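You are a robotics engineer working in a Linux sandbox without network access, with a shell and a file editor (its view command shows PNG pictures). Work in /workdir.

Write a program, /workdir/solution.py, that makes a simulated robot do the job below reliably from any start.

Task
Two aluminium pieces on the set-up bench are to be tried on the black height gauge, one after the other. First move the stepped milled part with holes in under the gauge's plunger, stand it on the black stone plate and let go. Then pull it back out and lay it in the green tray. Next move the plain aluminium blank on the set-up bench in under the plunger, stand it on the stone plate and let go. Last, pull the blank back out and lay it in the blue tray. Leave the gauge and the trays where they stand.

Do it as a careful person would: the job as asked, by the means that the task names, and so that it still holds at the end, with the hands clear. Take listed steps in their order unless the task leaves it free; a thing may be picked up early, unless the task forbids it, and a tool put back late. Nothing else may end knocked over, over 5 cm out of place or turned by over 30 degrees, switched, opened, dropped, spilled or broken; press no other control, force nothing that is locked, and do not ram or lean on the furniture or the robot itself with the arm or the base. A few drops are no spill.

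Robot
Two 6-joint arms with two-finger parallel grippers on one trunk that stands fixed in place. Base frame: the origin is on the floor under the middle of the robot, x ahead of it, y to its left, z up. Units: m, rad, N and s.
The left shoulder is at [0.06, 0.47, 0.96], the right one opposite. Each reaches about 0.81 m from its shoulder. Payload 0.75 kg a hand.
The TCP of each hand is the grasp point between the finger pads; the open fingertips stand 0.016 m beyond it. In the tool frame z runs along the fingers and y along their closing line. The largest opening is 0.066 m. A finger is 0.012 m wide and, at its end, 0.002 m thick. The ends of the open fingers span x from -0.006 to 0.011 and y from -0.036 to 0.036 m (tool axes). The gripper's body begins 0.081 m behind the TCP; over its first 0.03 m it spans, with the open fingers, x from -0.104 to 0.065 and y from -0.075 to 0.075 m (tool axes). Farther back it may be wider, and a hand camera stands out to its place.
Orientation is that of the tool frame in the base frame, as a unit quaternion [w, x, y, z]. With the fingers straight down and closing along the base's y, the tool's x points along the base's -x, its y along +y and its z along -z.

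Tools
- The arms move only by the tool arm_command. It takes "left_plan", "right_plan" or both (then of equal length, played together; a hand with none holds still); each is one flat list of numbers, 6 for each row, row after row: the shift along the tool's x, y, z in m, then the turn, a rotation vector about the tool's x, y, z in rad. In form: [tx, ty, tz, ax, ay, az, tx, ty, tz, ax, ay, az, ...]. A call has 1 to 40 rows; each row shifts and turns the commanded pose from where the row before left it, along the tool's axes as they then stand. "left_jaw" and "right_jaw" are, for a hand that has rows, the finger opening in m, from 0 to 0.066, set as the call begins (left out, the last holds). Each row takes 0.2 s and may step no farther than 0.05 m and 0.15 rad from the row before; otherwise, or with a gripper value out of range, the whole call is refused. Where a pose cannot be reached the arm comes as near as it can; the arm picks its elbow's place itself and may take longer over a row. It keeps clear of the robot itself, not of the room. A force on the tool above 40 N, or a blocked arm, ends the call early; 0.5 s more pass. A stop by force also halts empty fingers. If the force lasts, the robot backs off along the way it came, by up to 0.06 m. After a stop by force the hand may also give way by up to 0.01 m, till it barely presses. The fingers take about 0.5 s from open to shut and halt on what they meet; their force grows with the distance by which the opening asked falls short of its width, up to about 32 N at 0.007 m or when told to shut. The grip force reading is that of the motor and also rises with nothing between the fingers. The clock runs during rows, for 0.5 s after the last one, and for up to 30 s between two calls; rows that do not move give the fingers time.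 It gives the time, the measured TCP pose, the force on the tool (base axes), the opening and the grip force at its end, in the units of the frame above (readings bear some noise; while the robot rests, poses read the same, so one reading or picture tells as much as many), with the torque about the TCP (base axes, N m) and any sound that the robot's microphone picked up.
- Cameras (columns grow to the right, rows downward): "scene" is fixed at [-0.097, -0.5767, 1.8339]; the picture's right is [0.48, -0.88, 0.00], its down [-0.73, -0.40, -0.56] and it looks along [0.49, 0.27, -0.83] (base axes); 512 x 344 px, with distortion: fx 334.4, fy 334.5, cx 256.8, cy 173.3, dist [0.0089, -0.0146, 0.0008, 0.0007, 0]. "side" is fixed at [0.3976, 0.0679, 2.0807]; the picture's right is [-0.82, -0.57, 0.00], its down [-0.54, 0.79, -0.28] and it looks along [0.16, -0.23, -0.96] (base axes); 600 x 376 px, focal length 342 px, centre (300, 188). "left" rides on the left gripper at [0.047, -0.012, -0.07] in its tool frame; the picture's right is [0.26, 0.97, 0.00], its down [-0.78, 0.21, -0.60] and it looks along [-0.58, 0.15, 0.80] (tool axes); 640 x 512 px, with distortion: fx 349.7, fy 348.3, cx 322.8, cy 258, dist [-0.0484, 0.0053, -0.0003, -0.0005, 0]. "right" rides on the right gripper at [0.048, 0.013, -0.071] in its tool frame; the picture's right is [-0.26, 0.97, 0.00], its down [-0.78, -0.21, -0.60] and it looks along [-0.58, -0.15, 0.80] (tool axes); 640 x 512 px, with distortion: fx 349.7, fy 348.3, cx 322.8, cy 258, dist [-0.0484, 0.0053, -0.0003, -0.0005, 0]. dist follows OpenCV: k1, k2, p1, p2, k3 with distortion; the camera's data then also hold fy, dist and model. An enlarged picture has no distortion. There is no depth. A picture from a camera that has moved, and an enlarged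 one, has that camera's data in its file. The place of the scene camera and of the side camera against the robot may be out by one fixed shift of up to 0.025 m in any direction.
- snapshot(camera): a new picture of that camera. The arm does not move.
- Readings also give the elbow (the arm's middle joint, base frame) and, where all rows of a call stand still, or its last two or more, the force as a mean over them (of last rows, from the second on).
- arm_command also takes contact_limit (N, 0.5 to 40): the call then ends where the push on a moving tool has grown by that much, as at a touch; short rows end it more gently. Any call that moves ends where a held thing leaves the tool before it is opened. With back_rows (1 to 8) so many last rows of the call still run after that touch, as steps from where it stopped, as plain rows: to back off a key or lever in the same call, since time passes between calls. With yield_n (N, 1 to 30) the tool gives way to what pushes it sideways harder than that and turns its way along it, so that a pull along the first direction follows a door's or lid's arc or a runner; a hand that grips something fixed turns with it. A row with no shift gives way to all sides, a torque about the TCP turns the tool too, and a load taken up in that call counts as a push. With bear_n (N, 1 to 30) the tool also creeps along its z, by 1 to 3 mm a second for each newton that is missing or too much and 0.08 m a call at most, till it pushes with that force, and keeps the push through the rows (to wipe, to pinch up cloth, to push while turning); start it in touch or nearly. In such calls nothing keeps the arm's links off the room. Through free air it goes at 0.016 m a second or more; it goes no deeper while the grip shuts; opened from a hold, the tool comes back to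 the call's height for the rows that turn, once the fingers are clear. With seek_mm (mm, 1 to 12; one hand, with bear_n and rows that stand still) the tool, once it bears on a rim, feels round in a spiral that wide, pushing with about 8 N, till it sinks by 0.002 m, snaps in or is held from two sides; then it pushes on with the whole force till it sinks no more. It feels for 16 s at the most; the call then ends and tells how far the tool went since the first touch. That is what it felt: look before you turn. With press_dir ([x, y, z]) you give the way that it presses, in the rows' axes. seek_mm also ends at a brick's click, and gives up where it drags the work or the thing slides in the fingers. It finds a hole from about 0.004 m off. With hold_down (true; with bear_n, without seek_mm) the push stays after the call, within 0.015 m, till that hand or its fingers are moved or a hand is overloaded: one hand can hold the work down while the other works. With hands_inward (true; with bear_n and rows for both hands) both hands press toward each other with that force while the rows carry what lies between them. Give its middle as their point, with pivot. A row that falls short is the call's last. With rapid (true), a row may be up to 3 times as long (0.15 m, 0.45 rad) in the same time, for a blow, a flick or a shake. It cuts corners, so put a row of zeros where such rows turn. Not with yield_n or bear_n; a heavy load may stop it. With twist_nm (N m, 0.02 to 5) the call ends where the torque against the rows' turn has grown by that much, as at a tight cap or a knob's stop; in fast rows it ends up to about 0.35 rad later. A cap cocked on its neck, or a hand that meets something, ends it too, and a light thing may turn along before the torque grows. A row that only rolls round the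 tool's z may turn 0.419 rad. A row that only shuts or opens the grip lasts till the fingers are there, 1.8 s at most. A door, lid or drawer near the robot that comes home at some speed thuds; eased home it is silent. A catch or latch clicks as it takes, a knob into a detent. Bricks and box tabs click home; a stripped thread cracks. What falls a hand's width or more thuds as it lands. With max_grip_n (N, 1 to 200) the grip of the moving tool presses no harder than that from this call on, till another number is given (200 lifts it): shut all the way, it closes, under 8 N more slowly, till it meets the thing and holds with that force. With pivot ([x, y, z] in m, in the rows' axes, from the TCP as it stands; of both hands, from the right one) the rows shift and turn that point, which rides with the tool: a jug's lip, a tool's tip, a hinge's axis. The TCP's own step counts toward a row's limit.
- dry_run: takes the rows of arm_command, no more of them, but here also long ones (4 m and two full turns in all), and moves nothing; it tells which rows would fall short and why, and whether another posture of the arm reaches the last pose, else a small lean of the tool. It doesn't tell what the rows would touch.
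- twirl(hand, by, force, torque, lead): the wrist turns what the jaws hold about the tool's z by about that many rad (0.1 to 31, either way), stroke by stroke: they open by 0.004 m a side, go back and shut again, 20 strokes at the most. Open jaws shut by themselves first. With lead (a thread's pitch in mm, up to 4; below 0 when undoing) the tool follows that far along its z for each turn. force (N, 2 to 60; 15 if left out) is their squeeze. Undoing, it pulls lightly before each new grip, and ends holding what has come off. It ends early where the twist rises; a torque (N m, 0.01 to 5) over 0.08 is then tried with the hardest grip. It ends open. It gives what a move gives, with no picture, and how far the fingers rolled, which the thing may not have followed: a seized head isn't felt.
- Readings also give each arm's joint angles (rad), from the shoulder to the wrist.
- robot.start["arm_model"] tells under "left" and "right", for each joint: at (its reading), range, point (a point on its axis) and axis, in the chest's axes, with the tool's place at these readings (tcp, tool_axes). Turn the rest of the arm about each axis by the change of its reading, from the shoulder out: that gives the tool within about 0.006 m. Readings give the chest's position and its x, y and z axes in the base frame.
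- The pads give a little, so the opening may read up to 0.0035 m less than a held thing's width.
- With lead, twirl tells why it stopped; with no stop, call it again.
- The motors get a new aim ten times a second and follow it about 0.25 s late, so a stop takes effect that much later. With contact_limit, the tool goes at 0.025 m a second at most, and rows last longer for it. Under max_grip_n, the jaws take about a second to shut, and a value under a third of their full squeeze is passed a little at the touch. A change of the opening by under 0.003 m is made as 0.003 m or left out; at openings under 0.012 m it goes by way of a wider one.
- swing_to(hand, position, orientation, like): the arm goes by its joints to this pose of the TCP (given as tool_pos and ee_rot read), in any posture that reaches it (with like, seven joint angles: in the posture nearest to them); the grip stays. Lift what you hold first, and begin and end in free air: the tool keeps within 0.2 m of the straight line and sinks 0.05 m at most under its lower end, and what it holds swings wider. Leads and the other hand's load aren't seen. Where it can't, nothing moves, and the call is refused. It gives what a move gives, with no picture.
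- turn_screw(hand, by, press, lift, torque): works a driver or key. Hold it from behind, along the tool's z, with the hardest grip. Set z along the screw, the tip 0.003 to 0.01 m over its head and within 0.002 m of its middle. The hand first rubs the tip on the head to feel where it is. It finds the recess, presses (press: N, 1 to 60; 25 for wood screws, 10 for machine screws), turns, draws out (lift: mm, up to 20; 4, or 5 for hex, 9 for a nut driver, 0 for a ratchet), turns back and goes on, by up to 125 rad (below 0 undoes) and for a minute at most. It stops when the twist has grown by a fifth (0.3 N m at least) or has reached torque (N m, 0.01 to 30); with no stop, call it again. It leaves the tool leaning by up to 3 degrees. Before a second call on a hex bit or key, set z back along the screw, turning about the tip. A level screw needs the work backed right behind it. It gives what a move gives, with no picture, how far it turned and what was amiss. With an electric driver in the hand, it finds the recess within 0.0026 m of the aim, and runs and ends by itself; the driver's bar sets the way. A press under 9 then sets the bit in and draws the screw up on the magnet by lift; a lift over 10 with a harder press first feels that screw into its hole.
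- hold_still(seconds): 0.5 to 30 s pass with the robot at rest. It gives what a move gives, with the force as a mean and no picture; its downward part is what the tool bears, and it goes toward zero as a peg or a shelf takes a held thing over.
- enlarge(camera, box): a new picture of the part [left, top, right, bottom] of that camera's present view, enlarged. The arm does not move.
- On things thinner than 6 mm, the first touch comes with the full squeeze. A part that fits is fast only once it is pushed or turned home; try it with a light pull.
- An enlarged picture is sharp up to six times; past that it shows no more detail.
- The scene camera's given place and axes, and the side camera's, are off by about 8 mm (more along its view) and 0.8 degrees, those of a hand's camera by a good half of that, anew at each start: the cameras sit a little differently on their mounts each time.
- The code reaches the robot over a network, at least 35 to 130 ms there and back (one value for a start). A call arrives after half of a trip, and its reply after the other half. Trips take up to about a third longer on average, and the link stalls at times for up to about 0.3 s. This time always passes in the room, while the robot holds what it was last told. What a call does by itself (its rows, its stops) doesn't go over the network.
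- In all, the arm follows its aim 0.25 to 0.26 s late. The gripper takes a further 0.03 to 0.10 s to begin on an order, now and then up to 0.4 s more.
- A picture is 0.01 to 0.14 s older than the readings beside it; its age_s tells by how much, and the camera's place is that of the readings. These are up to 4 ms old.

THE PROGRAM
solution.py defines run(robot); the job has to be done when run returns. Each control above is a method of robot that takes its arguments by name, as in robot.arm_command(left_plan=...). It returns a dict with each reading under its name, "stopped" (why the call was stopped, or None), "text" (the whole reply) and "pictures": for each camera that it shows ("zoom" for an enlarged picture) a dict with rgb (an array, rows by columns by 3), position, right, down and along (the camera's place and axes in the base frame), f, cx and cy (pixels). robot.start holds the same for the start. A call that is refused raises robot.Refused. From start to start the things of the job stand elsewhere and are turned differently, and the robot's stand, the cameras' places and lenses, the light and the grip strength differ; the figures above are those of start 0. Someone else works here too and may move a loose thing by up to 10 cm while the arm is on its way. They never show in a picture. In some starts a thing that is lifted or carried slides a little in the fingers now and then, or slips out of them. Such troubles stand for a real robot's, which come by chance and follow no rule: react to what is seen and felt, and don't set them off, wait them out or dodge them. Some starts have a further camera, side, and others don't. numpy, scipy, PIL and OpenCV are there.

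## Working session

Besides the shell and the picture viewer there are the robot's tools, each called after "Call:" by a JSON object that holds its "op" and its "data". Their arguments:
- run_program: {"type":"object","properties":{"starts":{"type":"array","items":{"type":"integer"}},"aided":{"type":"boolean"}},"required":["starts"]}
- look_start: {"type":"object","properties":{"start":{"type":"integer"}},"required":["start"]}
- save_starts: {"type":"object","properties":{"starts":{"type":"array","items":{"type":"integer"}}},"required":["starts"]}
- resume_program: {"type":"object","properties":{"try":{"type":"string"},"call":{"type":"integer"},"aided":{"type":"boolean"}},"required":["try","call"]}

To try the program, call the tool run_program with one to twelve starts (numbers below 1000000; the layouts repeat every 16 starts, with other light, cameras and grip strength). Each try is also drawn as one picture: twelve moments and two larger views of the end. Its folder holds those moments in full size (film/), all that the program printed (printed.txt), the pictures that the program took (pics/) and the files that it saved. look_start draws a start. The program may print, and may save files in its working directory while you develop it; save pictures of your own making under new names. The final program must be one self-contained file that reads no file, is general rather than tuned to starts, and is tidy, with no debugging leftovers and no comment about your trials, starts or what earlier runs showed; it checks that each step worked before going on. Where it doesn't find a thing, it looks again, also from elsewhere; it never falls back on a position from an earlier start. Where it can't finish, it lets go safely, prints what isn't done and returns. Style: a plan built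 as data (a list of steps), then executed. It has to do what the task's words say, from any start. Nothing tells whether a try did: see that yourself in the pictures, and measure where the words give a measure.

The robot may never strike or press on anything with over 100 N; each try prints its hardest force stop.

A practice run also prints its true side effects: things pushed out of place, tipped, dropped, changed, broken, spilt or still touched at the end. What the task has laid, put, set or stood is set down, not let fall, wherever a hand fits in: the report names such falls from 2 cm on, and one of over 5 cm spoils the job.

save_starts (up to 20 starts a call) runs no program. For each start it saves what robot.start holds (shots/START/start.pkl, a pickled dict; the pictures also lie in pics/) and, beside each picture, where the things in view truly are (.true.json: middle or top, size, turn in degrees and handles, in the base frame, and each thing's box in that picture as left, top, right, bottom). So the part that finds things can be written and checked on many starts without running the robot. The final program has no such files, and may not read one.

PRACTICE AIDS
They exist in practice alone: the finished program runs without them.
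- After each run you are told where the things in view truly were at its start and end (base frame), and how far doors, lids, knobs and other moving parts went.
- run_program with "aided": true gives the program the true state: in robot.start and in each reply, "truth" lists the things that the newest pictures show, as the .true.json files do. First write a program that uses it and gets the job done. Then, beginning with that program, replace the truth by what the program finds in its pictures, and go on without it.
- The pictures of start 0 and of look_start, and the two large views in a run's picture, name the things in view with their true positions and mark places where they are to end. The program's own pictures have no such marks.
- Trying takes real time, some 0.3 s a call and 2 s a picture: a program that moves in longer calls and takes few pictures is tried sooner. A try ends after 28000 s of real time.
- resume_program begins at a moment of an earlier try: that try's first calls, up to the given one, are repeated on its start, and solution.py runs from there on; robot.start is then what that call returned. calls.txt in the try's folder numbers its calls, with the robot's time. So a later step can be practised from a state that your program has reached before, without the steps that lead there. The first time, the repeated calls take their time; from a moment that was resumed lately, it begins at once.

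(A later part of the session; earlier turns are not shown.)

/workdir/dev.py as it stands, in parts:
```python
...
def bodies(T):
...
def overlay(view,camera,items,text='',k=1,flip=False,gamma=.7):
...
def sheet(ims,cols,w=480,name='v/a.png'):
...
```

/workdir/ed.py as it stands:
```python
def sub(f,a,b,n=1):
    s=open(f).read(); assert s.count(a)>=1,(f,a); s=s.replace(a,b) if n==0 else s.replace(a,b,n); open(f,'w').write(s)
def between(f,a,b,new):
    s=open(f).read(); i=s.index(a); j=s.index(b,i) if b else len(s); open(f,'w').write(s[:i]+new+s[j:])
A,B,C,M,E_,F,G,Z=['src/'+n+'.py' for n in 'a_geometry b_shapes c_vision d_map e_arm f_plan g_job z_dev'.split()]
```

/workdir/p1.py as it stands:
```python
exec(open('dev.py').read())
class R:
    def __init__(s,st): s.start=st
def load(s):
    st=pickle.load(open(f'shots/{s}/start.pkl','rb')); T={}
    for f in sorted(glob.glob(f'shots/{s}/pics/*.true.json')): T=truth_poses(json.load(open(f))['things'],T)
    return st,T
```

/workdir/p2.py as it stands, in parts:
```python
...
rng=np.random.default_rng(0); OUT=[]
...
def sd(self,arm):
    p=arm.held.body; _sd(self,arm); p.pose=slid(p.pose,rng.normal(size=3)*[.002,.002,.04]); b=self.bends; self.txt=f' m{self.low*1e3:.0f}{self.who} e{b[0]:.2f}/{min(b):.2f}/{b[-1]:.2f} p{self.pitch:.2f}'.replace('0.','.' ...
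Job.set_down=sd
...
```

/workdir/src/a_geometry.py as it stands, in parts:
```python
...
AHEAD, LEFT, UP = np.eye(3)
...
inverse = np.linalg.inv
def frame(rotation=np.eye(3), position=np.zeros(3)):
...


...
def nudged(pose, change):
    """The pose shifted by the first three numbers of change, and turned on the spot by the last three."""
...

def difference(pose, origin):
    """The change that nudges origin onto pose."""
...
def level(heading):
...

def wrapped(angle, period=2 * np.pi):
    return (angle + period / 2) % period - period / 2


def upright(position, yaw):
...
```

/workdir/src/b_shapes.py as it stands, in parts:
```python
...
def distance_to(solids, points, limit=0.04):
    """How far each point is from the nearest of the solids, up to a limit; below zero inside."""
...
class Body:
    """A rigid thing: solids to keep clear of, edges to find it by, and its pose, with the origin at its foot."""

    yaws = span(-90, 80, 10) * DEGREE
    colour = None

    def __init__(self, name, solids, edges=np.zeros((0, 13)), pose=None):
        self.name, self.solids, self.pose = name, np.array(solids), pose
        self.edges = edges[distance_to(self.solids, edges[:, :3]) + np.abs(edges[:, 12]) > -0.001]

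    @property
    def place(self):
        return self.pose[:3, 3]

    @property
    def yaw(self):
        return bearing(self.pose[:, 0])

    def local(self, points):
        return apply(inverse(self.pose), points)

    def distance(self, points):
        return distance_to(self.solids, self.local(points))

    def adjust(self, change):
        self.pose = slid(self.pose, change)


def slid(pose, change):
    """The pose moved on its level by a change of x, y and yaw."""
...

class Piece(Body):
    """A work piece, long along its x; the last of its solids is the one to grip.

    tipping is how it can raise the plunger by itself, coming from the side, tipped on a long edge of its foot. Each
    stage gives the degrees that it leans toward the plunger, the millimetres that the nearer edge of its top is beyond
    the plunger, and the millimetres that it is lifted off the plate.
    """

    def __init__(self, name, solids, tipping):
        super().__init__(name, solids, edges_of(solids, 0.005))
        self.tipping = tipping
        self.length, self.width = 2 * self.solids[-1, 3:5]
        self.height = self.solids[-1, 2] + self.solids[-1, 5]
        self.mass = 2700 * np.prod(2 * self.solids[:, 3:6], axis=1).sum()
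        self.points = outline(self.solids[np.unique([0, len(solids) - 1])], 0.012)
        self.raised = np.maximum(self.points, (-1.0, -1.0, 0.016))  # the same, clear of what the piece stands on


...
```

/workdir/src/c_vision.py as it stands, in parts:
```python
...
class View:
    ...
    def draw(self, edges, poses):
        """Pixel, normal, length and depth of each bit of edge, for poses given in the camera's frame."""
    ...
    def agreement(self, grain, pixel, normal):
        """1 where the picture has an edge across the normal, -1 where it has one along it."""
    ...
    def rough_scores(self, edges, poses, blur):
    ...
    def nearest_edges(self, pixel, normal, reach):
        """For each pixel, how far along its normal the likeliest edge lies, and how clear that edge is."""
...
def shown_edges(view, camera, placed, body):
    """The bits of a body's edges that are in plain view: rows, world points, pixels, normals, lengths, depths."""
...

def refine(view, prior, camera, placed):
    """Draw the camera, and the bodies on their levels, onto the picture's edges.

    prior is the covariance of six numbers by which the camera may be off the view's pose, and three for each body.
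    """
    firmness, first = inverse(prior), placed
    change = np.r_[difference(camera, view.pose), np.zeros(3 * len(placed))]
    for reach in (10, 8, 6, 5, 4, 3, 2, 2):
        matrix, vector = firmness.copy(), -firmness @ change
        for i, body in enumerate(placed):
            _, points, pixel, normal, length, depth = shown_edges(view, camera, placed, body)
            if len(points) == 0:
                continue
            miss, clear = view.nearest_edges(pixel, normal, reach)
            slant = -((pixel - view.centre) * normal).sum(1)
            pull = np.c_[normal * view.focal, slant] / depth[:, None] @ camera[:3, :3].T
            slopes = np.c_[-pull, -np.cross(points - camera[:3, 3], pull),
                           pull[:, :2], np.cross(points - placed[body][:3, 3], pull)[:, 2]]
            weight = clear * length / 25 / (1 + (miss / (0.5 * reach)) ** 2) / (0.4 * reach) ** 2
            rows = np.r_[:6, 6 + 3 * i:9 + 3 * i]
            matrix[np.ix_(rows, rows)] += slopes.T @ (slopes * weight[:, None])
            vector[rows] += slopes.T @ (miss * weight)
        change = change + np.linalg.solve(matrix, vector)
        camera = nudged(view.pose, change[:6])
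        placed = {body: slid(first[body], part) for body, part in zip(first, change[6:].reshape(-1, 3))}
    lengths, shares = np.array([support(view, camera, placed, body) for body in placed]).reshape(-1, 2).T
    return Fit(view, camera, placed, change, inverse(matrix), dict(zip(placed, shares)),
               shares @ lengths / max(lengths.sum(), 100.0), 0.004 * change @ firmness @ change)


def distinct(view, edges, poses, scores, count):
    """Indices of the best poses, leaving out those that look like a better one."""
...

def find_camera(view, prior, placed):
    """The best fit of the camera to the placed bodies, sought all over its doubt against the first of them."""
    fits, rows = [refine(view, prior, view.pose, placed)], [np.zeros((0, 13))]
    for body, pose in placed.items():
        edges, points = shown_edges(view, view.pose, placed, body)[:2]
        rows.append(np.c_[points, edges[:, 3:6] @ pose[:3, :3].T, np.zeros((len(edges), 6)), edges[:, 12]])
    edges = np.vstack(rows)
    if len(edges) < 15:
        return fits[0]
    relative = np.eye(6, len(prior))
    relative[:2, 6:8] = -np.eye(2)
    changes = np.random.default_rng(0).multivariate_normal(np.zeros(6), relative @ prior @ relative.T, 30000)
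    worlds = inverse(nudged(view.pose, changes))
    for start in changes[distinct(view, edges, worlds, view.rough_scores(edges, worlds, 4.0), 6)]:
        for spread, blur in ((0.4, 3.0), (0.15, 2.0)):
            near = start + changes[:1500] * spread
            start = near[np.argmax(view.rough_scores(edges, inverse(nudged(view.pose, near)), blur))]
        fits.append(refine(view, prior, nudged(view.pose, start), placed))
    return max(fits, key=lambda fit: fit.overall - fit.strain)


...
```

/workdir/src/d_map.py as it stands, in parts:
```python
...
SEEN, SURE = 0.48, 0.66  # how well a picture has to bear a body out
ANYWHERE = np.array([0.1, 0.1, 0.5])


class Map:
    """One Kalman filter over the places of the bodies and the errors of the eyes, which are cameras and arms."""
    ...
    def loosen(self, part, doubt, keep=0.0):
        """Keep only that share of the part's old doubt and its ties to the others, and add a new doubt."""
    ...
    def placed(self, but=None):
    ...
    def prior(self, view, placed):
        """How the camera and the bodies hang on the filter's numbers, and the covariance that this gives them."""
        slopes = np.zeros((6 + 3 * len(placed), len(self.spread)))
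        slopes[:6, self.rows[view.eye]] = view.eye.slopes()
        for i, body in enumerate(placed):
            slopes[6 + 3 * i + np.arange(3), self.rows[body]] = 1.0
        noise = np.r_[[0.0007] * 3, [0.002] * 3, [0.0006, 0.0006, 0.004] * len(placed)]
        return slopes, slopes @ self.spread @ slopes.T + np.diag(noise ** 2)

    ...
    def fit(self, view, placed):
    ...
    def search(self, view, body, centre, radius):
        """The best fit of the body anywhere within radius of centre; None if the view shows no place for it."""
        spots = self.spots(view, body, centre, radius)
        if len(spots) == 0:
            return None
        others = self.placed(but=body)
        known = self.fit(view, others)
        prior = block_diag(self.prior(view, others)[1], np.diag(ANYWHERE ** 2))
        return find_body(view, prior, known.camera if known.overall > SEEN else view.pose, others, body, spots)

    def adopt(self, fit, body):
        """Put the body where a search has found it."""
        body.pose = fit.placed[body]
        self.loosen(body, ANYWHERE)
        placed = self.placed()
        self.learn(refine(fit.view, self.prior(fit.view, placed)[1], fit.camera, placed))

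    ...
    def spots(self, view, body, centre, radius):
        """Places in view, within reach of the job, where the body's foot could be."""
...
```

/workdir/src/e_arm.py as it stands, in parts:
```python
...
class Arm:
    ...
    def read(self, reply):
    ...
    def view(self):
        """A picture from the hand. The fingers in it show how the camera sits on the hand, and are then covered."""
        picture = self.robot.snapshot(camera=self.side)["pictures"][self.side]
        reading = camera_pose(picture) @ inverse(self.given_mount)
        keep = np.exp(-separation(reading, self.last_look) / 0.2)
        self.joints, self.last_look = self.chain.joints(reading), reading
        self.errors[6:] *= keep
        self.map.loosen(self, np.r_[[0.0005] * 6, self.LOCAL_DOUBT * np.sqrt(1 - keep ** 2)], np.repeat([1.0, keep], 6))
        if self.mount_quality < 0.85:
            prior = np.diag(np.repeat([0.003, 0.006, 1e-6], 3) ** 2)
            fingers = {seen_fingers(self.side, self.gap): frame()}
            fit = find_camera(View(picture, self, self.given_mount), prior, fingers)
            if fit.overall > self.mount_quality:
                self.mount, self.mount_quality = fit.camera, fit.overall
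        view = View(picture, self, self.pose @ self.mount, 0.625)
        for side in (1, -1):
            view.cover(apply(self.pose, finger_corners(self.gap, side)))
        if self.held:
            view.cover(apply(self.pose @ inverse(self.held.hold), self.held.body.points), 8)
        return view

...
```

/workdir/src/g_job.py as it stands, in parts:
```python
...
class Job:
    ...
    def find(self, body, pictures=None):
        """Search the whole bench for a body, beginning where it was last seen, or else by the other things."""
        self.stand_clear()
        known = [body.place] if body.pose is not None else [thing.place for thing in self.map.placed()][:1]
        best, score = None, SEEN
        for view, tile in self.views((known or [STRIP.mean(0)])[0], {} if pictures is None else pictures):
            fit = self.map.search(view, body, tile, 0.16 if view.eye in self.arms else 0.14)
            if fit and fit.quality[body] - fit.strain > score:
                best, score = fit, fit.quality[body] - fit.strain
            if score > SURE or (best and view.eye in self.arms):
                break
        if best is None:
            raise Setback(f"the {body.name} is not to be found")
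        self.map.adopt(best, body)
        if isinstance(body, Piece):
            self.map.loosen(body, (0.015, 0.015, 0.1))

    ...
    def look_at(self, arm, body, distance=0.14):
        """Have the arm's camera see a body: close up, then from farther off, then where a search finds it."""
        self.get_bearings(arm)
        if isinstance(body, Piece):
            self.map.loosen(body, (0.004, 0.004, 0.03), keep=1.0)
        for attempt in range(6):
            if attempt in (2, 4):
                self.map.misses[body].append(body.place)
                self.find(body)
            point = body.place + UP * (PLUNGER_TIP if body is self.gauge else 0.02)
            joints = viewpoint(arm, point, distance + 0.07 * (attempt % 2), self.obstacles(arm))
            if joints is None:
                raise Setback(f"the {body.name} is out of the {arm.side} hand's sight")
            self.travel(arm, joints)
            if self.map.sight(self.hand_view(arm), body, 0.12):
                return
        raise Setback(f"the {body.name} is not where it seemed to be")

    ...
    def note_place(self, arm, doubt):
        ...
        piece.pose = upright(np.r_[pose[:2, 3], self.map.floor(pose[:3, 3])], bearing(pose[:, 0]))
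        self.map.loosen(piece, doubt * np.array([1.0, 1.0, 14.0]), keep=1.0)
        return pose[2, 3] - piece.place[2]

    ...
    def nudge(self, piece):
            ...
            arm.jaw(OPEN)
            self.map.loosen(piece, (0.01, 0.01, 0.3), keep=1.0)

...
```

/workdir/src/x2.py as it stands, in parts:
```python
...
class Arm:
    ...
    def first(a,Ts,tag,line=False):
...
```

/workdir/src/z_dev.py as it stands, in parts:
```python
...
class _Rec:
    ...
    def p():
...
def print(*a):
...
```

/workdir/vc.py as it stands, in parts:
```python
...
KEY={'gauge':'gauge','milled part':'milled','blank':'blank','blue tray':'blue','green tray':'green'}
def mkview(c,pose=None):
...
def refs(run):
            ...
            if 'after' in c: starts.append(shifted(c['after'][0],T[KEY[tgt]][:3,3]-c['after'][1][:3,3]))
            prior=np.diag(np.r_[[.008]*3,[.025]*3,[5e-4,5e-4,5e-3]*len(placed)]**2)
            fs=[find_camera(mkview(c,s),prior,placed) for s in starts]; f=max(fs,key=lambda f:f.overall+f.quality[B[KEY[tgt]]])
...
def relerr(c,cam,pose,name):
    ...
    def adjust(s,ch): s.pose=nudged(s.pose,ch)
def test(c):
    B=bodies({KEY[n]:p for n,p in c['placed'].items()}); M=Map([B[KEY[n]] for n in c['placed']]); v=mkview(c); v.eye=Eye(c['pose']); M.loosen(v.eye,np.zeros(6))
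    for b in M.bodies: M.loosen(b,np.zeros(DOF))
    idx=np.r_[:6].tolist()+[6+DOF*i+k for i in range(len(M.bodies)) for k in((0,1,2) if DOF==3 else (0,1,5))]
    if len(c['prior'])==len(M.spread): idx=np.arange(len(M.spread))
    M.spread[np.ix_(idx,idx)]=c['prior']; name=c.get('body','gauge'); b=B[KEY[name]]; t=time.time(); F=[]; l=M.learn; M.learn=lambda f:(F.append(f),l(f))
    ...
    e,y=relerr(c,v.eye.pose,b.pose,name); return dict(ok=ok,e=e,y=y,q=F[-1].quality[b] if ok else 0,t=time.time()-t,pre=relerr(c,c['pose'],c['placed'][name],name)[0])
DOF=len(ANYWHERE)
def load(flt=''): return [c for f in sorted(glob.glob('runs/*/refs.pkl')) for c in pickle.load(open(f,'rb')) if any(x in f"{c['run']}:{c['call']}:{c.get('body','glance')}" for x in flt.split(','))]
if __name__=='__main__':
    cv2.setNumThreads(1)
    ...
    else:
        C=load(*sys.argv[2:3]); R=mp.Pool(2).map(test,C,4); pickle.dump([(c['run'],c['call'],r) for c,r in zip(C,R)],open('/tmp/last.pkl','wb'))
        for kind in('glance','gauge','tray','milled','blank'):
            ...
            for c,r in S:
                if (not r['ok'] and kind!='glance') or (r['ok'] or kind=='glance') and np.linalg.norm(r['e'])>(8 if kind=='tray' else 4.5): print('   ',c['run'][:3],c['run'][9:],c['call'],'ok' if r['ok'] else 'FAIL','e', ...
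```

```bash
cd /workdir && cat > vp.py <<'E'
import sys; ARG=sys.argv[1:]; src=open('vc.py').read(); exec(src[:src.index("if __name__")])
rows=[]
for c in load(*ARG[:1]):
    T=c['T']['gauge']; G=c['placed']['gauge']; cam=c['pose']
    if c['refq'][0]<.62 or np.linalg.norm(cam[:3,3]-G[:3,3])>.26 or c.get('body') not in(None,'gauge') and np.linalg.norm(c['placed'][c['body']][:2,3]-G[:2,3])>.1: continue
    ref=G@inverse(T)@c['ref']; d=difference(ref,cam); i=6+3*list(c['placed']).index('gauge'); n=len(c['prior'])
    # gauge point as the camera sees it, and turn
    r=G[:3,3]+UP*.07-cam[:3,3]; J=np.zeros((6,n)); J[:3,:3]=np.eye(3); J[:3,3:6]=-np.cross(np.eye(3),r).T*-1; J[3:,3:6]=np.eye(3); J[0,i]=J[1,i+1]=-1; J[5,i+2]=-1
    J[:3,3:6]=np.cross(np.eye(3),r).T; e=np.r_[d[:3]+np.cross(d[3:],r),d[3:]]; S=J@c['prior']@J.T
    rows.append((np.sqrt(e@np.linalg.solve(S,e)),c['run'],c['call'],c.get('body','glance')[:6],e*np.r_[[1e3]*3,[57.3]*3],np.sqrt(np.diag(S))*np.r_[[1e3]*3,[57.3]*3]))
print(len(rows),np.percentile([r[0] for r in rows],[50,75,90,97]))
for r in sorted(rows,key=lambda r:-r[0])[:14]: print('%.1f'%r[0],*r[1:])
E
python3 vp.py
```

```text
110 [1.2 1.6 2.6 3.5]
6.1 016_start32 118 glance [-0.6  0.3 -2.9 -0.2  2.6 -1.5] [2.4 2.4 2.4 0.4 0.5 0.5]
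4.0 016_start32 109 milled [-3.5  1.8  0.1 -0.   0.2 -1.8] [2.6 2.7 2.7 0.5 0.5 0.6]
4.0 016_start32 172 milled [-3.6  1.9  0.2  0.   0.1 -1.7] [2.4 2.5 2.4 0.5 0.5 0.5]
3.6 016_start32 146 glance [-1.9  0.  -0.6 -0.1 -0.1 -1.9] [2.6 2.6 2.6 0.5 0.5 0.6]
3.2 016_start32 132 milled [-3.9  0.1  0.9  0.3 -0.  -1.1] [2.5 2.5 2.5 0.4 0.5 0.5]
3.1 021_start32 118 glance [-2.8  2.   0.3 -0.5  0.3 -1.3] [2.5 2.6 2.4 0.5 0.5 0.6]
3.0 021_start32 248 milled [-2.7 -0.5  1.3 -0.3  0.4 -1.2] [2.3 2.4 2.3 0.4 0.4 0.5]
3.0 021_start39 223 milled [-2.1  6.4  0.5 -0.1  0.2  0.2] [2.3 2.4 2.3 0.4 0.4 0.5]
2.8 021_start32 198 milled [-3.1 -2.1  1.2 -0.3  0.  -1.1] [2.3 2.4 2.2 0.4 0.4 0.5]
2.8 022_start38 106 glance [ 0.6 -4.2 -1.8 -0.2 -0.2 -0.8] [2.1 2.1 2.  0.4 0.4 0.5]
2.6 021_start32 152 milled [-1.9  0.4  1.1 -0.1  0.4 -1. ] [2.3 2.4 2.2 0.4 0.4 0.5]
2.6 022_start43 101 glance [-0.7 -0.3  0.8 -0.6  0.7 -0.3] [2.1 2.1 2.  0.4 0.4 0.5]
2.4 022_start38 66 milled [ 0.7  1.2 -0.1  0.3  0.1  1.2] [3.1 3.2 3.8 0.6 0.6 0.6]
2.3 016_start33 154 milled [-0.9  1.7 -0.1 -0.   0.5 -0.8] [2.3 2.3 2.3 0.4 0.4 0.5]
```

```bash
cd /workdir && python3 - <<'E'
exec(open('ed.py').read())
sub('vc.py',"def test(c):\n","def test(c):\n    if c.get('seed'):\n        g=np.random.default_rng(c['seed']*1000+c['call']); d=g.multivariate_normal(np.zeros(len(c['prior'])),c['prior'])*.7; c=dict(c); k=(len(d)-6)//len(c['placed'])\n        c['placed']={n:nudged(p,np.r_[x[:2],0,0,0,x[-1]]) for (n,p),x in zip(c['placed'].items(),d[6:].reshape(-1,k))}; c['pose']=nudged(c['pose'],d[:6])\n")
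sub('vc.py',"C=load(*sys.argv[2:3]);","C=[dict(c,seed=s) for c in load(*sys.argv[2:3]) for s in range(int((sys.argv[3:] or [1])[0])) if not(c['run']=='016_start32' and c['call']>80)];")
sub('vc.py',"c['run'][9:],c['call'],","c['run'][9:],c['call'],c['seed'],")
E
export OMP_NUM_THREADS=1; time python3 vc.py test milled 3
```

```text
milled 447 fail 3 err p50/90/max 1.2 2.2 12.0 q p10/50 0.57 0.68 t0.6
    016 32 20 1 ok e [ 3. -2. -4.] y0 q0.66 pre [  3. -13.  -6.] ref 0.73 0.74
    016 32 49 2 ok e [ 5.  7. -0.] y-0 q0.63 pre [-4.  0.  1.] ref 0.65 0.62
    016 39 18 1 ok e [-3. -1.  3.] y1 q0.66 pre [-1. -4.  5.] ref 0.71 0.68
    016 39 138 1 ok e [ 6.  1. -3.] y-0 q0.61 pre [ 4.  1. -5.] ref 0.73 0.68
    021 32 62 0 ok e [ 6.  9. -1.] y1 q0.59 pre [ 6.  9. -1.] ref 0.68 0.71
    021 32 62 1 ok e [ 7.  9. -0.] y1 q0.58 pre [ 7. 10.  1.] ref 0.68 0.71
    021 32 62 2 ok e [ 7. 10. -1.] y1 q0.57 pre [ 6. 11. -1.] ref 0.68 0.71
    021 32 107 0 FAIL e [-2. -0. -0.] y1 q0.00 pre [-2. -0. -0.] ref 0.69 0.53
    021 32 107 1 FAIL e [ 2. -2. -3.] y1 q0.00 pre [ 2. -2. -3.] ref 0.69 0.53
    021 32 248 1 ok e [10.  2.  0.] y1 q0.58 pre [-4.  2.  2.] ref 0.75 0.63
    021 32 248 2 ok e [-5. -0.  2.] y-1 q0.55 pre [-8. -2.  5.] ref 0.75 0.63
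    022 40 59 2 FAIL e [-1. -4. -0.] y0 q0.00 pre [-1. -4. -0.] ref 0.61 0.49
    022 43 135 2 ok e [-3.  1.  3.] y0 q0.65 pre [-8.  5.  7.] ref 0.70 0.62
real	2m20.520s
user	4m37.025s
sys	0m0.822s
```

```bash
cd /workdir && cp -r src old3 && python3 - <<'E'
exec(open('ed.py').read())
# shapes
sub(B,"""        self.edges = edges[distance_to(self.solids, edges[:, :3]) + np.abs(edges[:, 12]) > -0.001]
""","""        outside = edges[:, :3] + 0.001 * (edges[:, 6:9] + edges[:, 9:12])
        self.edges = edges[distance_to(self.solids, outside) + np.abs(edges[:, 12]) > -0.0005]
""")
sub(B,"    colour = None\n","    colour = None\n    fallen = False  # whether it may have come to rest any way up\n")
between(B,"    def adjust(self, change):","class Piece",'''    def doubt(self, shift, angle):
        """Doubts about the six numbers of its pose. What stands upright can only have moved on its level."""
        tilted = self.tilt > 0.001
        return np.array([shift, shift, shift * tilted, angle * tilted, angle * tilted, angle])

    def adjust(self, change):
        self.pose = nudged(self.pose, change)


''')
sub(B,"    def local(self, points):","""    @property
    def tilt(self):
        return tilt_of(self.pose)

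    def local(self, points):""")
sub(A,"def wrapped(",'''def tilt_of(pose):
    return np.arccos(np.clip(pose[..., 2, 2], -1.0, 1.0))


def wrapped(''')
# vision
sub(C,"def refine(view, prior, camera, placed):","def refine(view, prior, camera, placed, reaches=(6, 5, 4, 3, 2, 2)):")
sub(C,"Draw the camera, and the bodies on their levels, onto the picture's edges.","Draw the camera and the bodies onto the picture's edges, sought within so many pixels, round by round.")
sub(C,"and three for each body","and six for each body")
sub(C,"np.zeros(3 * len(placed))]\n    for reach in (10, 8, 6, 5, 4, 3, 2, 2):","np.zeros(6 * len(placed))]\n    for reach in reaches:")
sub(C,"""-np.cross(points - camera[:3, 3], pull),
                           pull[:, :2], np.cross(points - placed[body][:3, 3], pull)[:, 2]]""","""-np.cross(points - camera[:3, 3], pull),
                           pull, np.cross(points - placed[body][:3, 3], pull)]""")
sub(C,"rows = np.r_[:6, 6 + 3 * i:9 + 3 * i]","rows = np.r_[:6, 6 + 6 * i:12 + 6 * i]")
sub(C,"slid(first[body], part) for body, part in zip(first, change[6:].reshape(-1, 3))","nudged(first[body], part) for body, part in zip(first, change[6:].reshape(-1, 6))")
between(C,"def find_camera",None,'''def homed(view, edges, seen, start, changes):
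    """The pose near start that scores best, in two rounds of the changes; seen() puts poses in the camera's frame."""
    for share, blur in ((1.0, 3.0), (0.4, 2.0)):
        near = nudged(start, changes * share)
        start = near[np.argmax(view.rough_scores(edges, seen(near), blur))]
    return start


def find_camera(view, prior, placed):
    """The best fit of the camera to the placed bodies, sought all over its doubt against the first of them."""
    fits = [refine(view, prior, view.pose, placed, (*wide, 4, 3, 2, 2)) for wide in ((), (10, 8, 6, 5))]
    rows = [np.zeros((0, 13))]
    for body, pose in placed.items():
        edges, points = shown_edges(view, view.pose, placed, body)[:2]
        rows.append(np.c_[points, edges[:, 3:6] @ pose[:3, :3].T, np.zeros((len(edges), 6)), edges[:, 12]])
    edges = np.vstack(rows)
    if len(edges) >= 15:
        relative = np.eye(6, len(prior))
        relative[:3, 6:9] = -np.eye(3)
        changes = np.random.default_rng(0).multivariate_normal(np.zeros(6), relative @ prior @ relative.T, 30000)
        cameras = nudged(view.pose, changes)
        worlds = inverse(cameras)
        for start in cameras[distinct(view, edges, worlds, view.rough_scores(edges, worlds, 4.0), 6)]:
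            fits.append(refine(view, prior, homed(view, edges, inverse, start, changes[:1500] * 0.4), placed))
    return max(fits, key=lambda fit: fit.overall - fit.strain)


def find_body(view, prior, camera, placed, body, poses, doubt):
    """The best fit with one more body, which is within that doubt of one of the poses."""
    def seen(pose):
        return inverse(camera) @ pose

    prior = block_diag(prior, np.diag((8 * doubt + 1e-5) ** 2))
    changes = np.random.default_rng(0).normal(size=(150 * np.count_nonzero(doubt), 6)) * doubt
    best = distinct(view, body.edges, seen(poses), view.rough_scores(body.edges, seen(poses), 2.5), 10)
    starts = [homed(view, body.edges, seen, start, changes) for start in poses[best]]
    fits = [refine(view, prior, camera, {**placed, body: start}) for start in starts]
    return max(fits, key=lambda fit: fit.quality[body] - fit.strain)
''')
# map
sub(M,"ANYWHERE = np.array([0.1, 0.1, 0.5])\n","")
sub(M,"np.zeros((6 + 3 * len(placed), len(self.spread)))","np.zeros((6 + 6 * len(placed), len(self.spread)))")
sub(M,"slopes[6 + 3 * i + np.arange(3), self.rows[body]]","slopes[6 + 6 * i + np.arange(6), self.rows[body]]")
sub(M,"[0.0006, 0.0006, 0.004] * len(placed)","[0.0006, 0.0006, 1e-5, 1e-5, 1e-5, 0.004] * len(placed)")
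between(M,"        prior = block_diag(","    def adopt",'''        prior, camera = self.prior(view, others)[1], known.camera if known.overall > SEEN else view.pose
        poses = upright(spots[:, None], body.yaws + (0.0 if body.pose is None else body.yaw)).reshape(-1, 4, 4)
        return find_body(view, prior, camera, others, body, poses, np.array([0.003, 0.003, 0, 0, 0, 0.06]))

''')
sub(M,"self.loosen(body, ANYWHERE)","self.loosen(body, body.doubt(0.1, 0.5))")
sub(M,"self.prior(fit.view, placed)[1], fit.camera, placed))","self.prior(fit.view, placed)[1], fit.camera, placed, (3, 2, 2)))")
sub(E_,"np.repeat([0.003, 0.006, 1e-6], 3)","np.repeat([0.003, 0.006, 1e-6, 1e-6], 3)")
sub(G,"self.map.loosen(body, (0.015, 0.015, 0.1))","self.map.loosen(body, body.doubt(0.015, 0.1))")
sub(G,"self.map.loosen(body, (0.004, 0.004, 0.03), keep=1.0)","self.map.loosen(body, body.doubt(0.004, 0.03), keep=1.0)")
sub(G,"self.map.loosen(piece, doubt * np.array([1.0, 1.0, 14.0]), keep=1.0)","self.map.loosen(piece, piece.doubt(doubt, 14 * doubt), keep=1.0)")
sub(G,"self.map.loosen(piece, (0.01, 0.01, 0.3), keep=1.0)","self.map.loosen(piece, piece.doubt(0.01, 0.3), keep=1.0)")
sub('vc.py',"DOF=len(ANYWHERE)","DOF=6")
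sub('vc.py',"[5e-4,5e-4,5e-3]","[5e-4,5e-4,1e-5,1e-5,1e-5,5e-3]")
sub('p2.py',"ANYWHERE","b.doubt(.1,.5)"); sub('p2.py',"slid(p.pose,rng.normal(size=3)*[.002,.002,.04])","nudged(p.pose,rng.normal(size=6)*[.002,.002,0,0,0,.04])")
E
export OMP_NUM_THREADS=1; time python3 vc.py test milled 3
```

```text
milled 447 fail 0 err p50/90/max 1.2 2.3 12.4 q p10/50 0.57 0.70 t0.5
    016 39 18 1 ok e [-3. -1.  3.] y0 q0.68 pre [-1. -4.  5.] ref 0.71 0.68
    021 32 20 1 ok e [ 4. -2. -3.] y-1 q0.69 pre [  3. -13.  -5.] ref 0.70 0.68
    021 32 59 1 ok e [ 6.  9. -0.] y1 q0.54 pre [-2.  0.  1.] ref 0.67 0.68
    021 32 62 0 ok e [ 6.  9. -1.] y1 q0.57 pre [ 6.  9. -1.] ref 0.68 0.71
    021 32 62 1 ok e [ 7. 10. -0.] y1 q0.57 pre [ 7. 10.  1.] ref 0.68 0.71
    021 32 62 2 ok e [ 7. 10. -1.] y1 q0.56 pre [ 6. 11. -1.] ref 0.68 0.71
    021 32 248 2 ok e [-4. -0.  2.] y-1 q0.57 pre [-8. -2.  5.] ref 0.75 0.63
    022 43 135 2 ok e [-3.  1.  3.] y0 q0.71 pre [-8.  5.  7.] ref 0.70 0.62
real	1m49.508s
user	3m35.946s
sys	0m1.090s
```

```bash
cd /workdir && cat > vd.py <<'E'
import sys; ARG=sys.argv[1:]; src=open('vc.py').read(); exec(src[:src.index("if __name__")])
c=dict(load(ARG[0])[0],seed=int(ARG[1])); name=c['body']; _r=refine
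def refine(view,prior,camera,placed,reaches=(6,5,4,3,2,2)):
    f=_r(view,prior,camera,placed,reaches); b=[b for b in placed if b.name==name]
    if not b: print('others',f.overall.round(2),relerr(c,f.camera,f.placed[[b for b in placed if b.name=='gauge'][0]],'gauge')); return f
    b=b[0]; a=relerr(c,camera,placed[b],name); e=relerr(c,f.camera,f.placed[b],name)
    print(len(reaches),'from',a[0].round(),'%.0f'%a[1],'rough %.2f'%view.rough_scores(b.edges,(inverse(camera)@placed[b])[None],2.5)[0],'to',e[0].round(),'%.0f'%e[1],'q%.2f all%.2f s%.2f'%(f.quality[b],f.overall,f.strain)); return f
test(c); v=mkview(c); b=bodies({})[KEY[name]]; print('true rough',[v.rough_scores(b.edges,(inverse(c['ref'])@c['T'][KEY[name]])[None],k)[0].round(2) for k in (1,2,2.5,3)])
E
python3 vd.py 021_start32:62: 0
```

```text
4 from [ 6.  9. -1.] 1 rough 0.44 to [ 7.  9. -1.] 1 q0.55 all0.64 s0.00
8 from [ 6.  9. -1.] 1 rough 0.44 to [ 6.  9. -1.] 1 q0.57 all0.64 s0.00
6 from [ 7. 11. -2.] 1 rough 0.45 to [ 6.  9. -1.] 1 q0.55 all0.63 s0.00
others 0.64 (array([-0.1, -0.1, -0.5]), np.float64(0.09202508860105424))
others 0.64 (array([-0.1, -0.1, -0.5]), np.float64(0.0911912518316343))
others 0.64 (array([-0.1, -0. , -0.5]), np.float64(0.09484204691854307))
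6 from [-0.  3. -1.] 0 rough 0.51 to [-0.  1. -0.] -1 q0.56 all0.64 s0.00
6 from [-1.  3. -1.] 1 rough 0.51 to [-0.  1. -0.] -1 q0.55 all0.64 s0.00
6 from [-1.  3. -1.] 2 rough 0.50 to [-0.  1. -0.] -1 q0.55 all0.64 s0.00
6 from [ 6.  9. -1.] -1 rough 0.44 to [ 6.  8. -1.] 0 q0.58 all0.64 s0.00
6 from [ 5. 10. -1.] 3 rough 0.45 to [ 5.  9. -0.] 3 q0.51 all0.62 s0.00
6 from [ 7. 14. -1.] 5 rough 0.41 to [ 8. 14. -0.] 3 q0.36 all0.58 s0.00
6 from [-1.  2. -1.] -1 rough 0.50 to [-0.  1. -0.] -1 q0.57 all0.64 s0.00
6 from [ 6. 10. -1.] 3 rough 0.45 to [ 5.  9. -0.] 3 q0.51 all0.62 s0.00
6 from [-1.  3. -1.] 0 rough 0.51 to [-0.  1. -0.] -1 q0.57 all0.64 s0.00
6 from [ 6. 11. -1.] 3 rough 0.45 to [ 5. 10. -1.] 3 q0.51 all0.62 s0.00
true rough [np.float32(0.59), np.float32(0.54), np.float32(0.51), np.float32(0.48)]
```

```bash
cd /workdir && python3 - <<'E'
exec(open('ed.py').read())
sub(B,"""        outside = edges[:, :3] + 0.001 * (edges[:, 6:9] + edges[:, 9:12])
        self.edges = edges[distance_to(self.solids, outside) + np.abs(edges[:, 12]) > -0.0005]
""","""        self.edges = edges[distance_to(self.solids, edges[:, :3]) + np.abs(edges[:, 12]) > -0.001]
""")
E
cat > vs.py <<'E'
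# collect per-edge evidence of all search candidates
src=open('vc.py').read(); exec(src[:src.index("if __name__")]); _r=refine
def one(c):
    global refine,SURE
    name=c['body']; out=[]; SURE=2
    def refine(view,prior,camera,placed,reaches=(6,5,4,3,2,2)):
        f=_r(view,prior,camera,placed,reaches); b=[b for b in placed if b.name==name]
        if b:
            b=b[0]; e,y=relerr(c,f.camera,f.placed[b],name); edges,_,px,n,l,d=shown_edges(view,f.camera,f.placed,b)
            if len(edges)>3:
                m,cl=view.nearest_edges(px,n,2); whole=np.minimum(view.draw(b.edges,(inverse(f.camera)@f.placed[b])[None])[2],20.).sum()
                out.append(dict(err=np.linalg.norm(e)+abs(y)*.5,edges=edges,l=l,m=m,cl=cl,ag=view.agreement(view.grain,px,n),whole=whole,strain=f.strain,q=f.quality[b]))
        return f
    test(dict(c,radius=.12)); return (c['run'],c['call'],name,out)
cv2.setNumThreads(1); C=[c for c in load('milled,blank') if not(c['run']=='016_start32' and c['call']>80)]
pickle.dump(mp.Pool(2).map(one,C,4),open('/tmp/cand.pkl','wb'))
E
export OMP_NUM_THREADS=1; time python3 vs.py; cat > vt.py <<'E'
import pickle,numpy as np
D=pickle.load(open('/tmp/cand.pkl','rb'))
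def score(k,tol=2.,cap=.4,w=.4,nw=1,ag=0,minlen=8):
    e,l=k['edges'],k['l']; f=np.minimum(k['cl']/cap,1)*np.exp(-(k['m']/tol)**2); f=(1-ag)*f+ag*np.clip(k['ag']/.8,-1,1)
    sides=[(e[:,3+a]!=0)&(e[:,1-a]*s>0) for a in(0,1) for s in(1,-1)]; corners=[(e[:,5]!=0)&(e[:,:2]*(x,y)>0).all(1) for x in(1,-1) for y in(1,-1)]
    sides,corners=([p for p in P if l[p].sum()>minlen] for P in(sides,corners)); sh=sorted(np.average(f[p],weights=l[p]) for p in sides+corners*(len(sides)<3))
    return ((1-w)*np.average(f,weights=l)+w*(np.mean(sh[:nw]) if len(sh)>2 else 0))*min(1,l.sum()/k['whole']/.55)-k['strain']
def ev(**kw):
    s=''
    for name in('milled part','blank'):
        g,b,far=[],[],[]
        for r,c,n,K in D:
            if n!=name or not any(k['err']<3.5 for k in K): continue
            g.append(max(score(k,**kw) for k in K if k['err']<3.5)); b.append(max([score(k,**kw) for k in K if k['err']>6]+[0])); far.append(max([score(k,**kw) for k in K if k['err']>30]+[0]))
        g,b=np.array(g),np.array(b); m=g-b
        s+=f" | {name[0]} good min/5/50 {g.min():.2f} {np.percentile(g,5):.2f} {np.median(g):.2f} bad95/max {np.percentile(b,95):.2f} {b.max():.2f} far {max(far):.2f} marg {m.min():.2f} {np.percentile(m,3):.2f} {np.percentile(m,10):.2f}"
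    print(kw,s)
if __name__=='__main__':
  for kw in [{},dict(w=.2),dict(w=0),dict(nw=2),dict(minlen=30),dict(tol=1.4),dict(cap=.25),dict(cap=.6),dict(ag=.5),dict(ag=1),dict(ag=.5,nw=2),dict(ag=.5,w=.25,minlen=20)]: ev(**kw)
E
python3 vt.py
```

```text
{}  | m good min/5/50 0.53 0.55 0.68 bad95/max 0.53 0.60 far 0.53 marg -0.02 0.05 0.13 | b good min/5/50 0.57 0.62 0.84 bad95/max 0.71 0.83 far 0.83 marg -0.06 0.05 0.16
{'w': 0.2}  | m good min/5/50 0.58 0.60 0.70 bad95/max 0.55 0.62 far 0.54 marg 0.01 0.05 0.15 | b good min/5/50 0.61 0.65 0.85 bad95/max 0.72 0.83 far 0.83 marg -0.05 0.07 0.15
{'w': 0}  | m good min/5/50 0.61 0.65 0.71 bad95/max 0.58 0.72 far 0.60 marg 0.03 0.06 0.15 | b good min/5/50 0.66 0.70 0.87 bad95/max 0.76 0.84 far 0.84 marg -0.05 0.07 0.13
{'nw': 2}  | m good min/5/50 0.56 0.58 0.70 bad95/max 0.55 0.62 far 0.55 marg -0.01 0.03 0.12 | b good min/5/50 0.60 0.64 0.86 bad95/max 0.72 0.84 far 0.83 marg -0.07 0.06 0.16
{'minlen': 30}  | m good min/5/50 0.53 0.55 0.68 bad95/max 0.53 0.60 far 0.53 marg -0.02 0.04 0.13 | b good min/5/50 0.57 0.62 0.84 bad95/max 0.71 0.83 far 0.83 marg -0.06 0.05 0.14
{'tol': 1.4}  | m good min/5/50 0.44 0.46 0.58 bad95/max 0.43 0.51 far 0.44 marg -0.05 0.03 0.13 | b good min/5/50 0.52 0.56 0.77 bad95/max 0.64 0.80 far 0.78 marg -0.10 0.08 0.15
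{'cap': 0.25}  | m good min/5/50 0.54 0.56 0.69 bad95/max 0.54 0.61 far 0.57 marg -0.03 0.04 0.13 | b good min/5/50 0.59 0.64 0.85 bad95/max 0.73 0.84 far 0.83 marg -0.06 0.06 0.14
{'cap': 0.6}  | m good min/5/50 0.50 0.53 0.66 bad95/max 0.51 0.59 far 0.51 marg -0.01 0.05 0.12 | b good min/5/50 0.53 0.59 0.81 bad95/max 0.67 0.81 far 0.81 marg -0.06 0.04 0.14
{'ag': 0.5}  | m good min/5/50 0.45 0.57 0.70 bad95/max 0.56 0.61 far 0.53 marg 0.04 0.05 0.13 | b good min/5/50 0.58 0.65 0.84 bad95/max 0.71 0.83 far 0.83 marg -0.02 0.04 0.11
{'ag': 1}  | m good min/5/50 0.37 0.52 0.69 bad95/max 0.60 0.67 far 0.60 marg -0.06 0.04 0.11 | b good min/5/50 0.57 0.64 0.85 bad95/max 0.73 0.83 far 0.83 marg -0.02 0.02 0.10
{'ag': 0.5, 'nw': 2}  | m good min/5/50 0.57 0.62 0.71 bad95/max 0.57 0.65 far 0.55 marg 0.01 0.08 0.14 | b good min/5/50 0.62 0.66 0.86 bad95/max 0.73 0.84 far 0.84 marg -0.02 0.05 0.10
{'ag': 0.5, 'w': 0.25, 'minlen': 20}  | m good min/5/50 0.54 0.62 0.71 bad95/max 0.57 0.64 far 0.53 marg 0.05 0.08 0.13 | b good min/5/50 0.62 0.67 0.85 bad95/max 0.71 0.84 far 0.84 marg -0.01 0.04 0.11
real	1m26.402s
user	2m48.571s
sys	0m0.930s
```

```bash
cd /workdir && python3 - <<'E'
from vt import *
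kw=dict(ag=.5,w=.25,minlen=20)
for r,c,n,K in D:
    G=[k for k in K if k['err']<3.5]; Bd=[k for k in K if k['err']>6]
    g=max(G,key=lambda k:score(k,**kw),default=None); b=max(Bd,key=lambda k:score(k,**kw),default=None)
    if g is None or (b and score(g,**kw)-score(b,**kw)<.11 and n=='blank'): print(r,c,n,g and '%.2f len %.0f/%.0f'%(score(g,**kw),g['l'].sum(),g['whole']),b and '%.2f err %.0f len %.0f/%.0f'%(score(b,**kw),b['err'],b['l'].sum(),b['whole']))
E
```

```text
016_start39 182 blank 0.80 len 435/435 0.81 err 6 len 422/422
016_start39 257 blank 0.89 len 323/323 0.84 err 67 len 410/447
021_start32 36 milled part None 0.28 err 9 len 736/870
022_start36 194 blank 0.80 len 309/321 0.70 err 12 len 288/301
022_start36 197 blank 0.74 len 477/494 0.69 err 10 len 605/616
022_start38 154 blank None 0.67 err 45 len 458/618
022_start38 158 blank 0.75 len 392/426 0.72 err 13 len 338/360
022_start38 257 blank 0.80 len 345/345 0.78 err 9 len 427/431
022_start43 138 blank None 0.69 err 6 len 409/409
022_start43 219 blank 0.79 len 454/564 0.71 err 186 len 267/448
024_start33 138 blank None 0.68 err 6 len 393/419
```

```bash
cd /workdir && cat > vo.py <<'E'
# vo.py filter : overlays of the new sight's result on cases
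src=open('vc.py').read(); exec(src[:src.index("if __name__")]); ims=[]; _l=Map.learn
def learn(M,f): L.append(f); _l(M,f)
Map.learn=learn
for c in load(sys.argv[1]):
    L=[]; r=test(c); v=mkview(c); B=bodies(c['T'])
    ims.append(overlay(v,L[-1].camera,L[-1].placed,f"{c['run'][-2:]}:{c['call']} e{np.linalg.norm(r['e']):.0f} q{r['q']:.2f}",k=2,flip=True) if L else overlay(v,c['ref'],{b:b.pose for b in B.values() if b.pose is not None},f"{c['run'][-2:]}:{c['call']} FAIL (ref)",k=2,flip=True))
sheet(ims,3 if len(ims)>4 else 2,530 if len(ims)>4 else 700)
E
python3 vo.py 016_start39:257:,022_start38:154:,022_start38:257:,021_start32:36:,022_start43:219:,022_start36:197:
```

```text
(no output)
```

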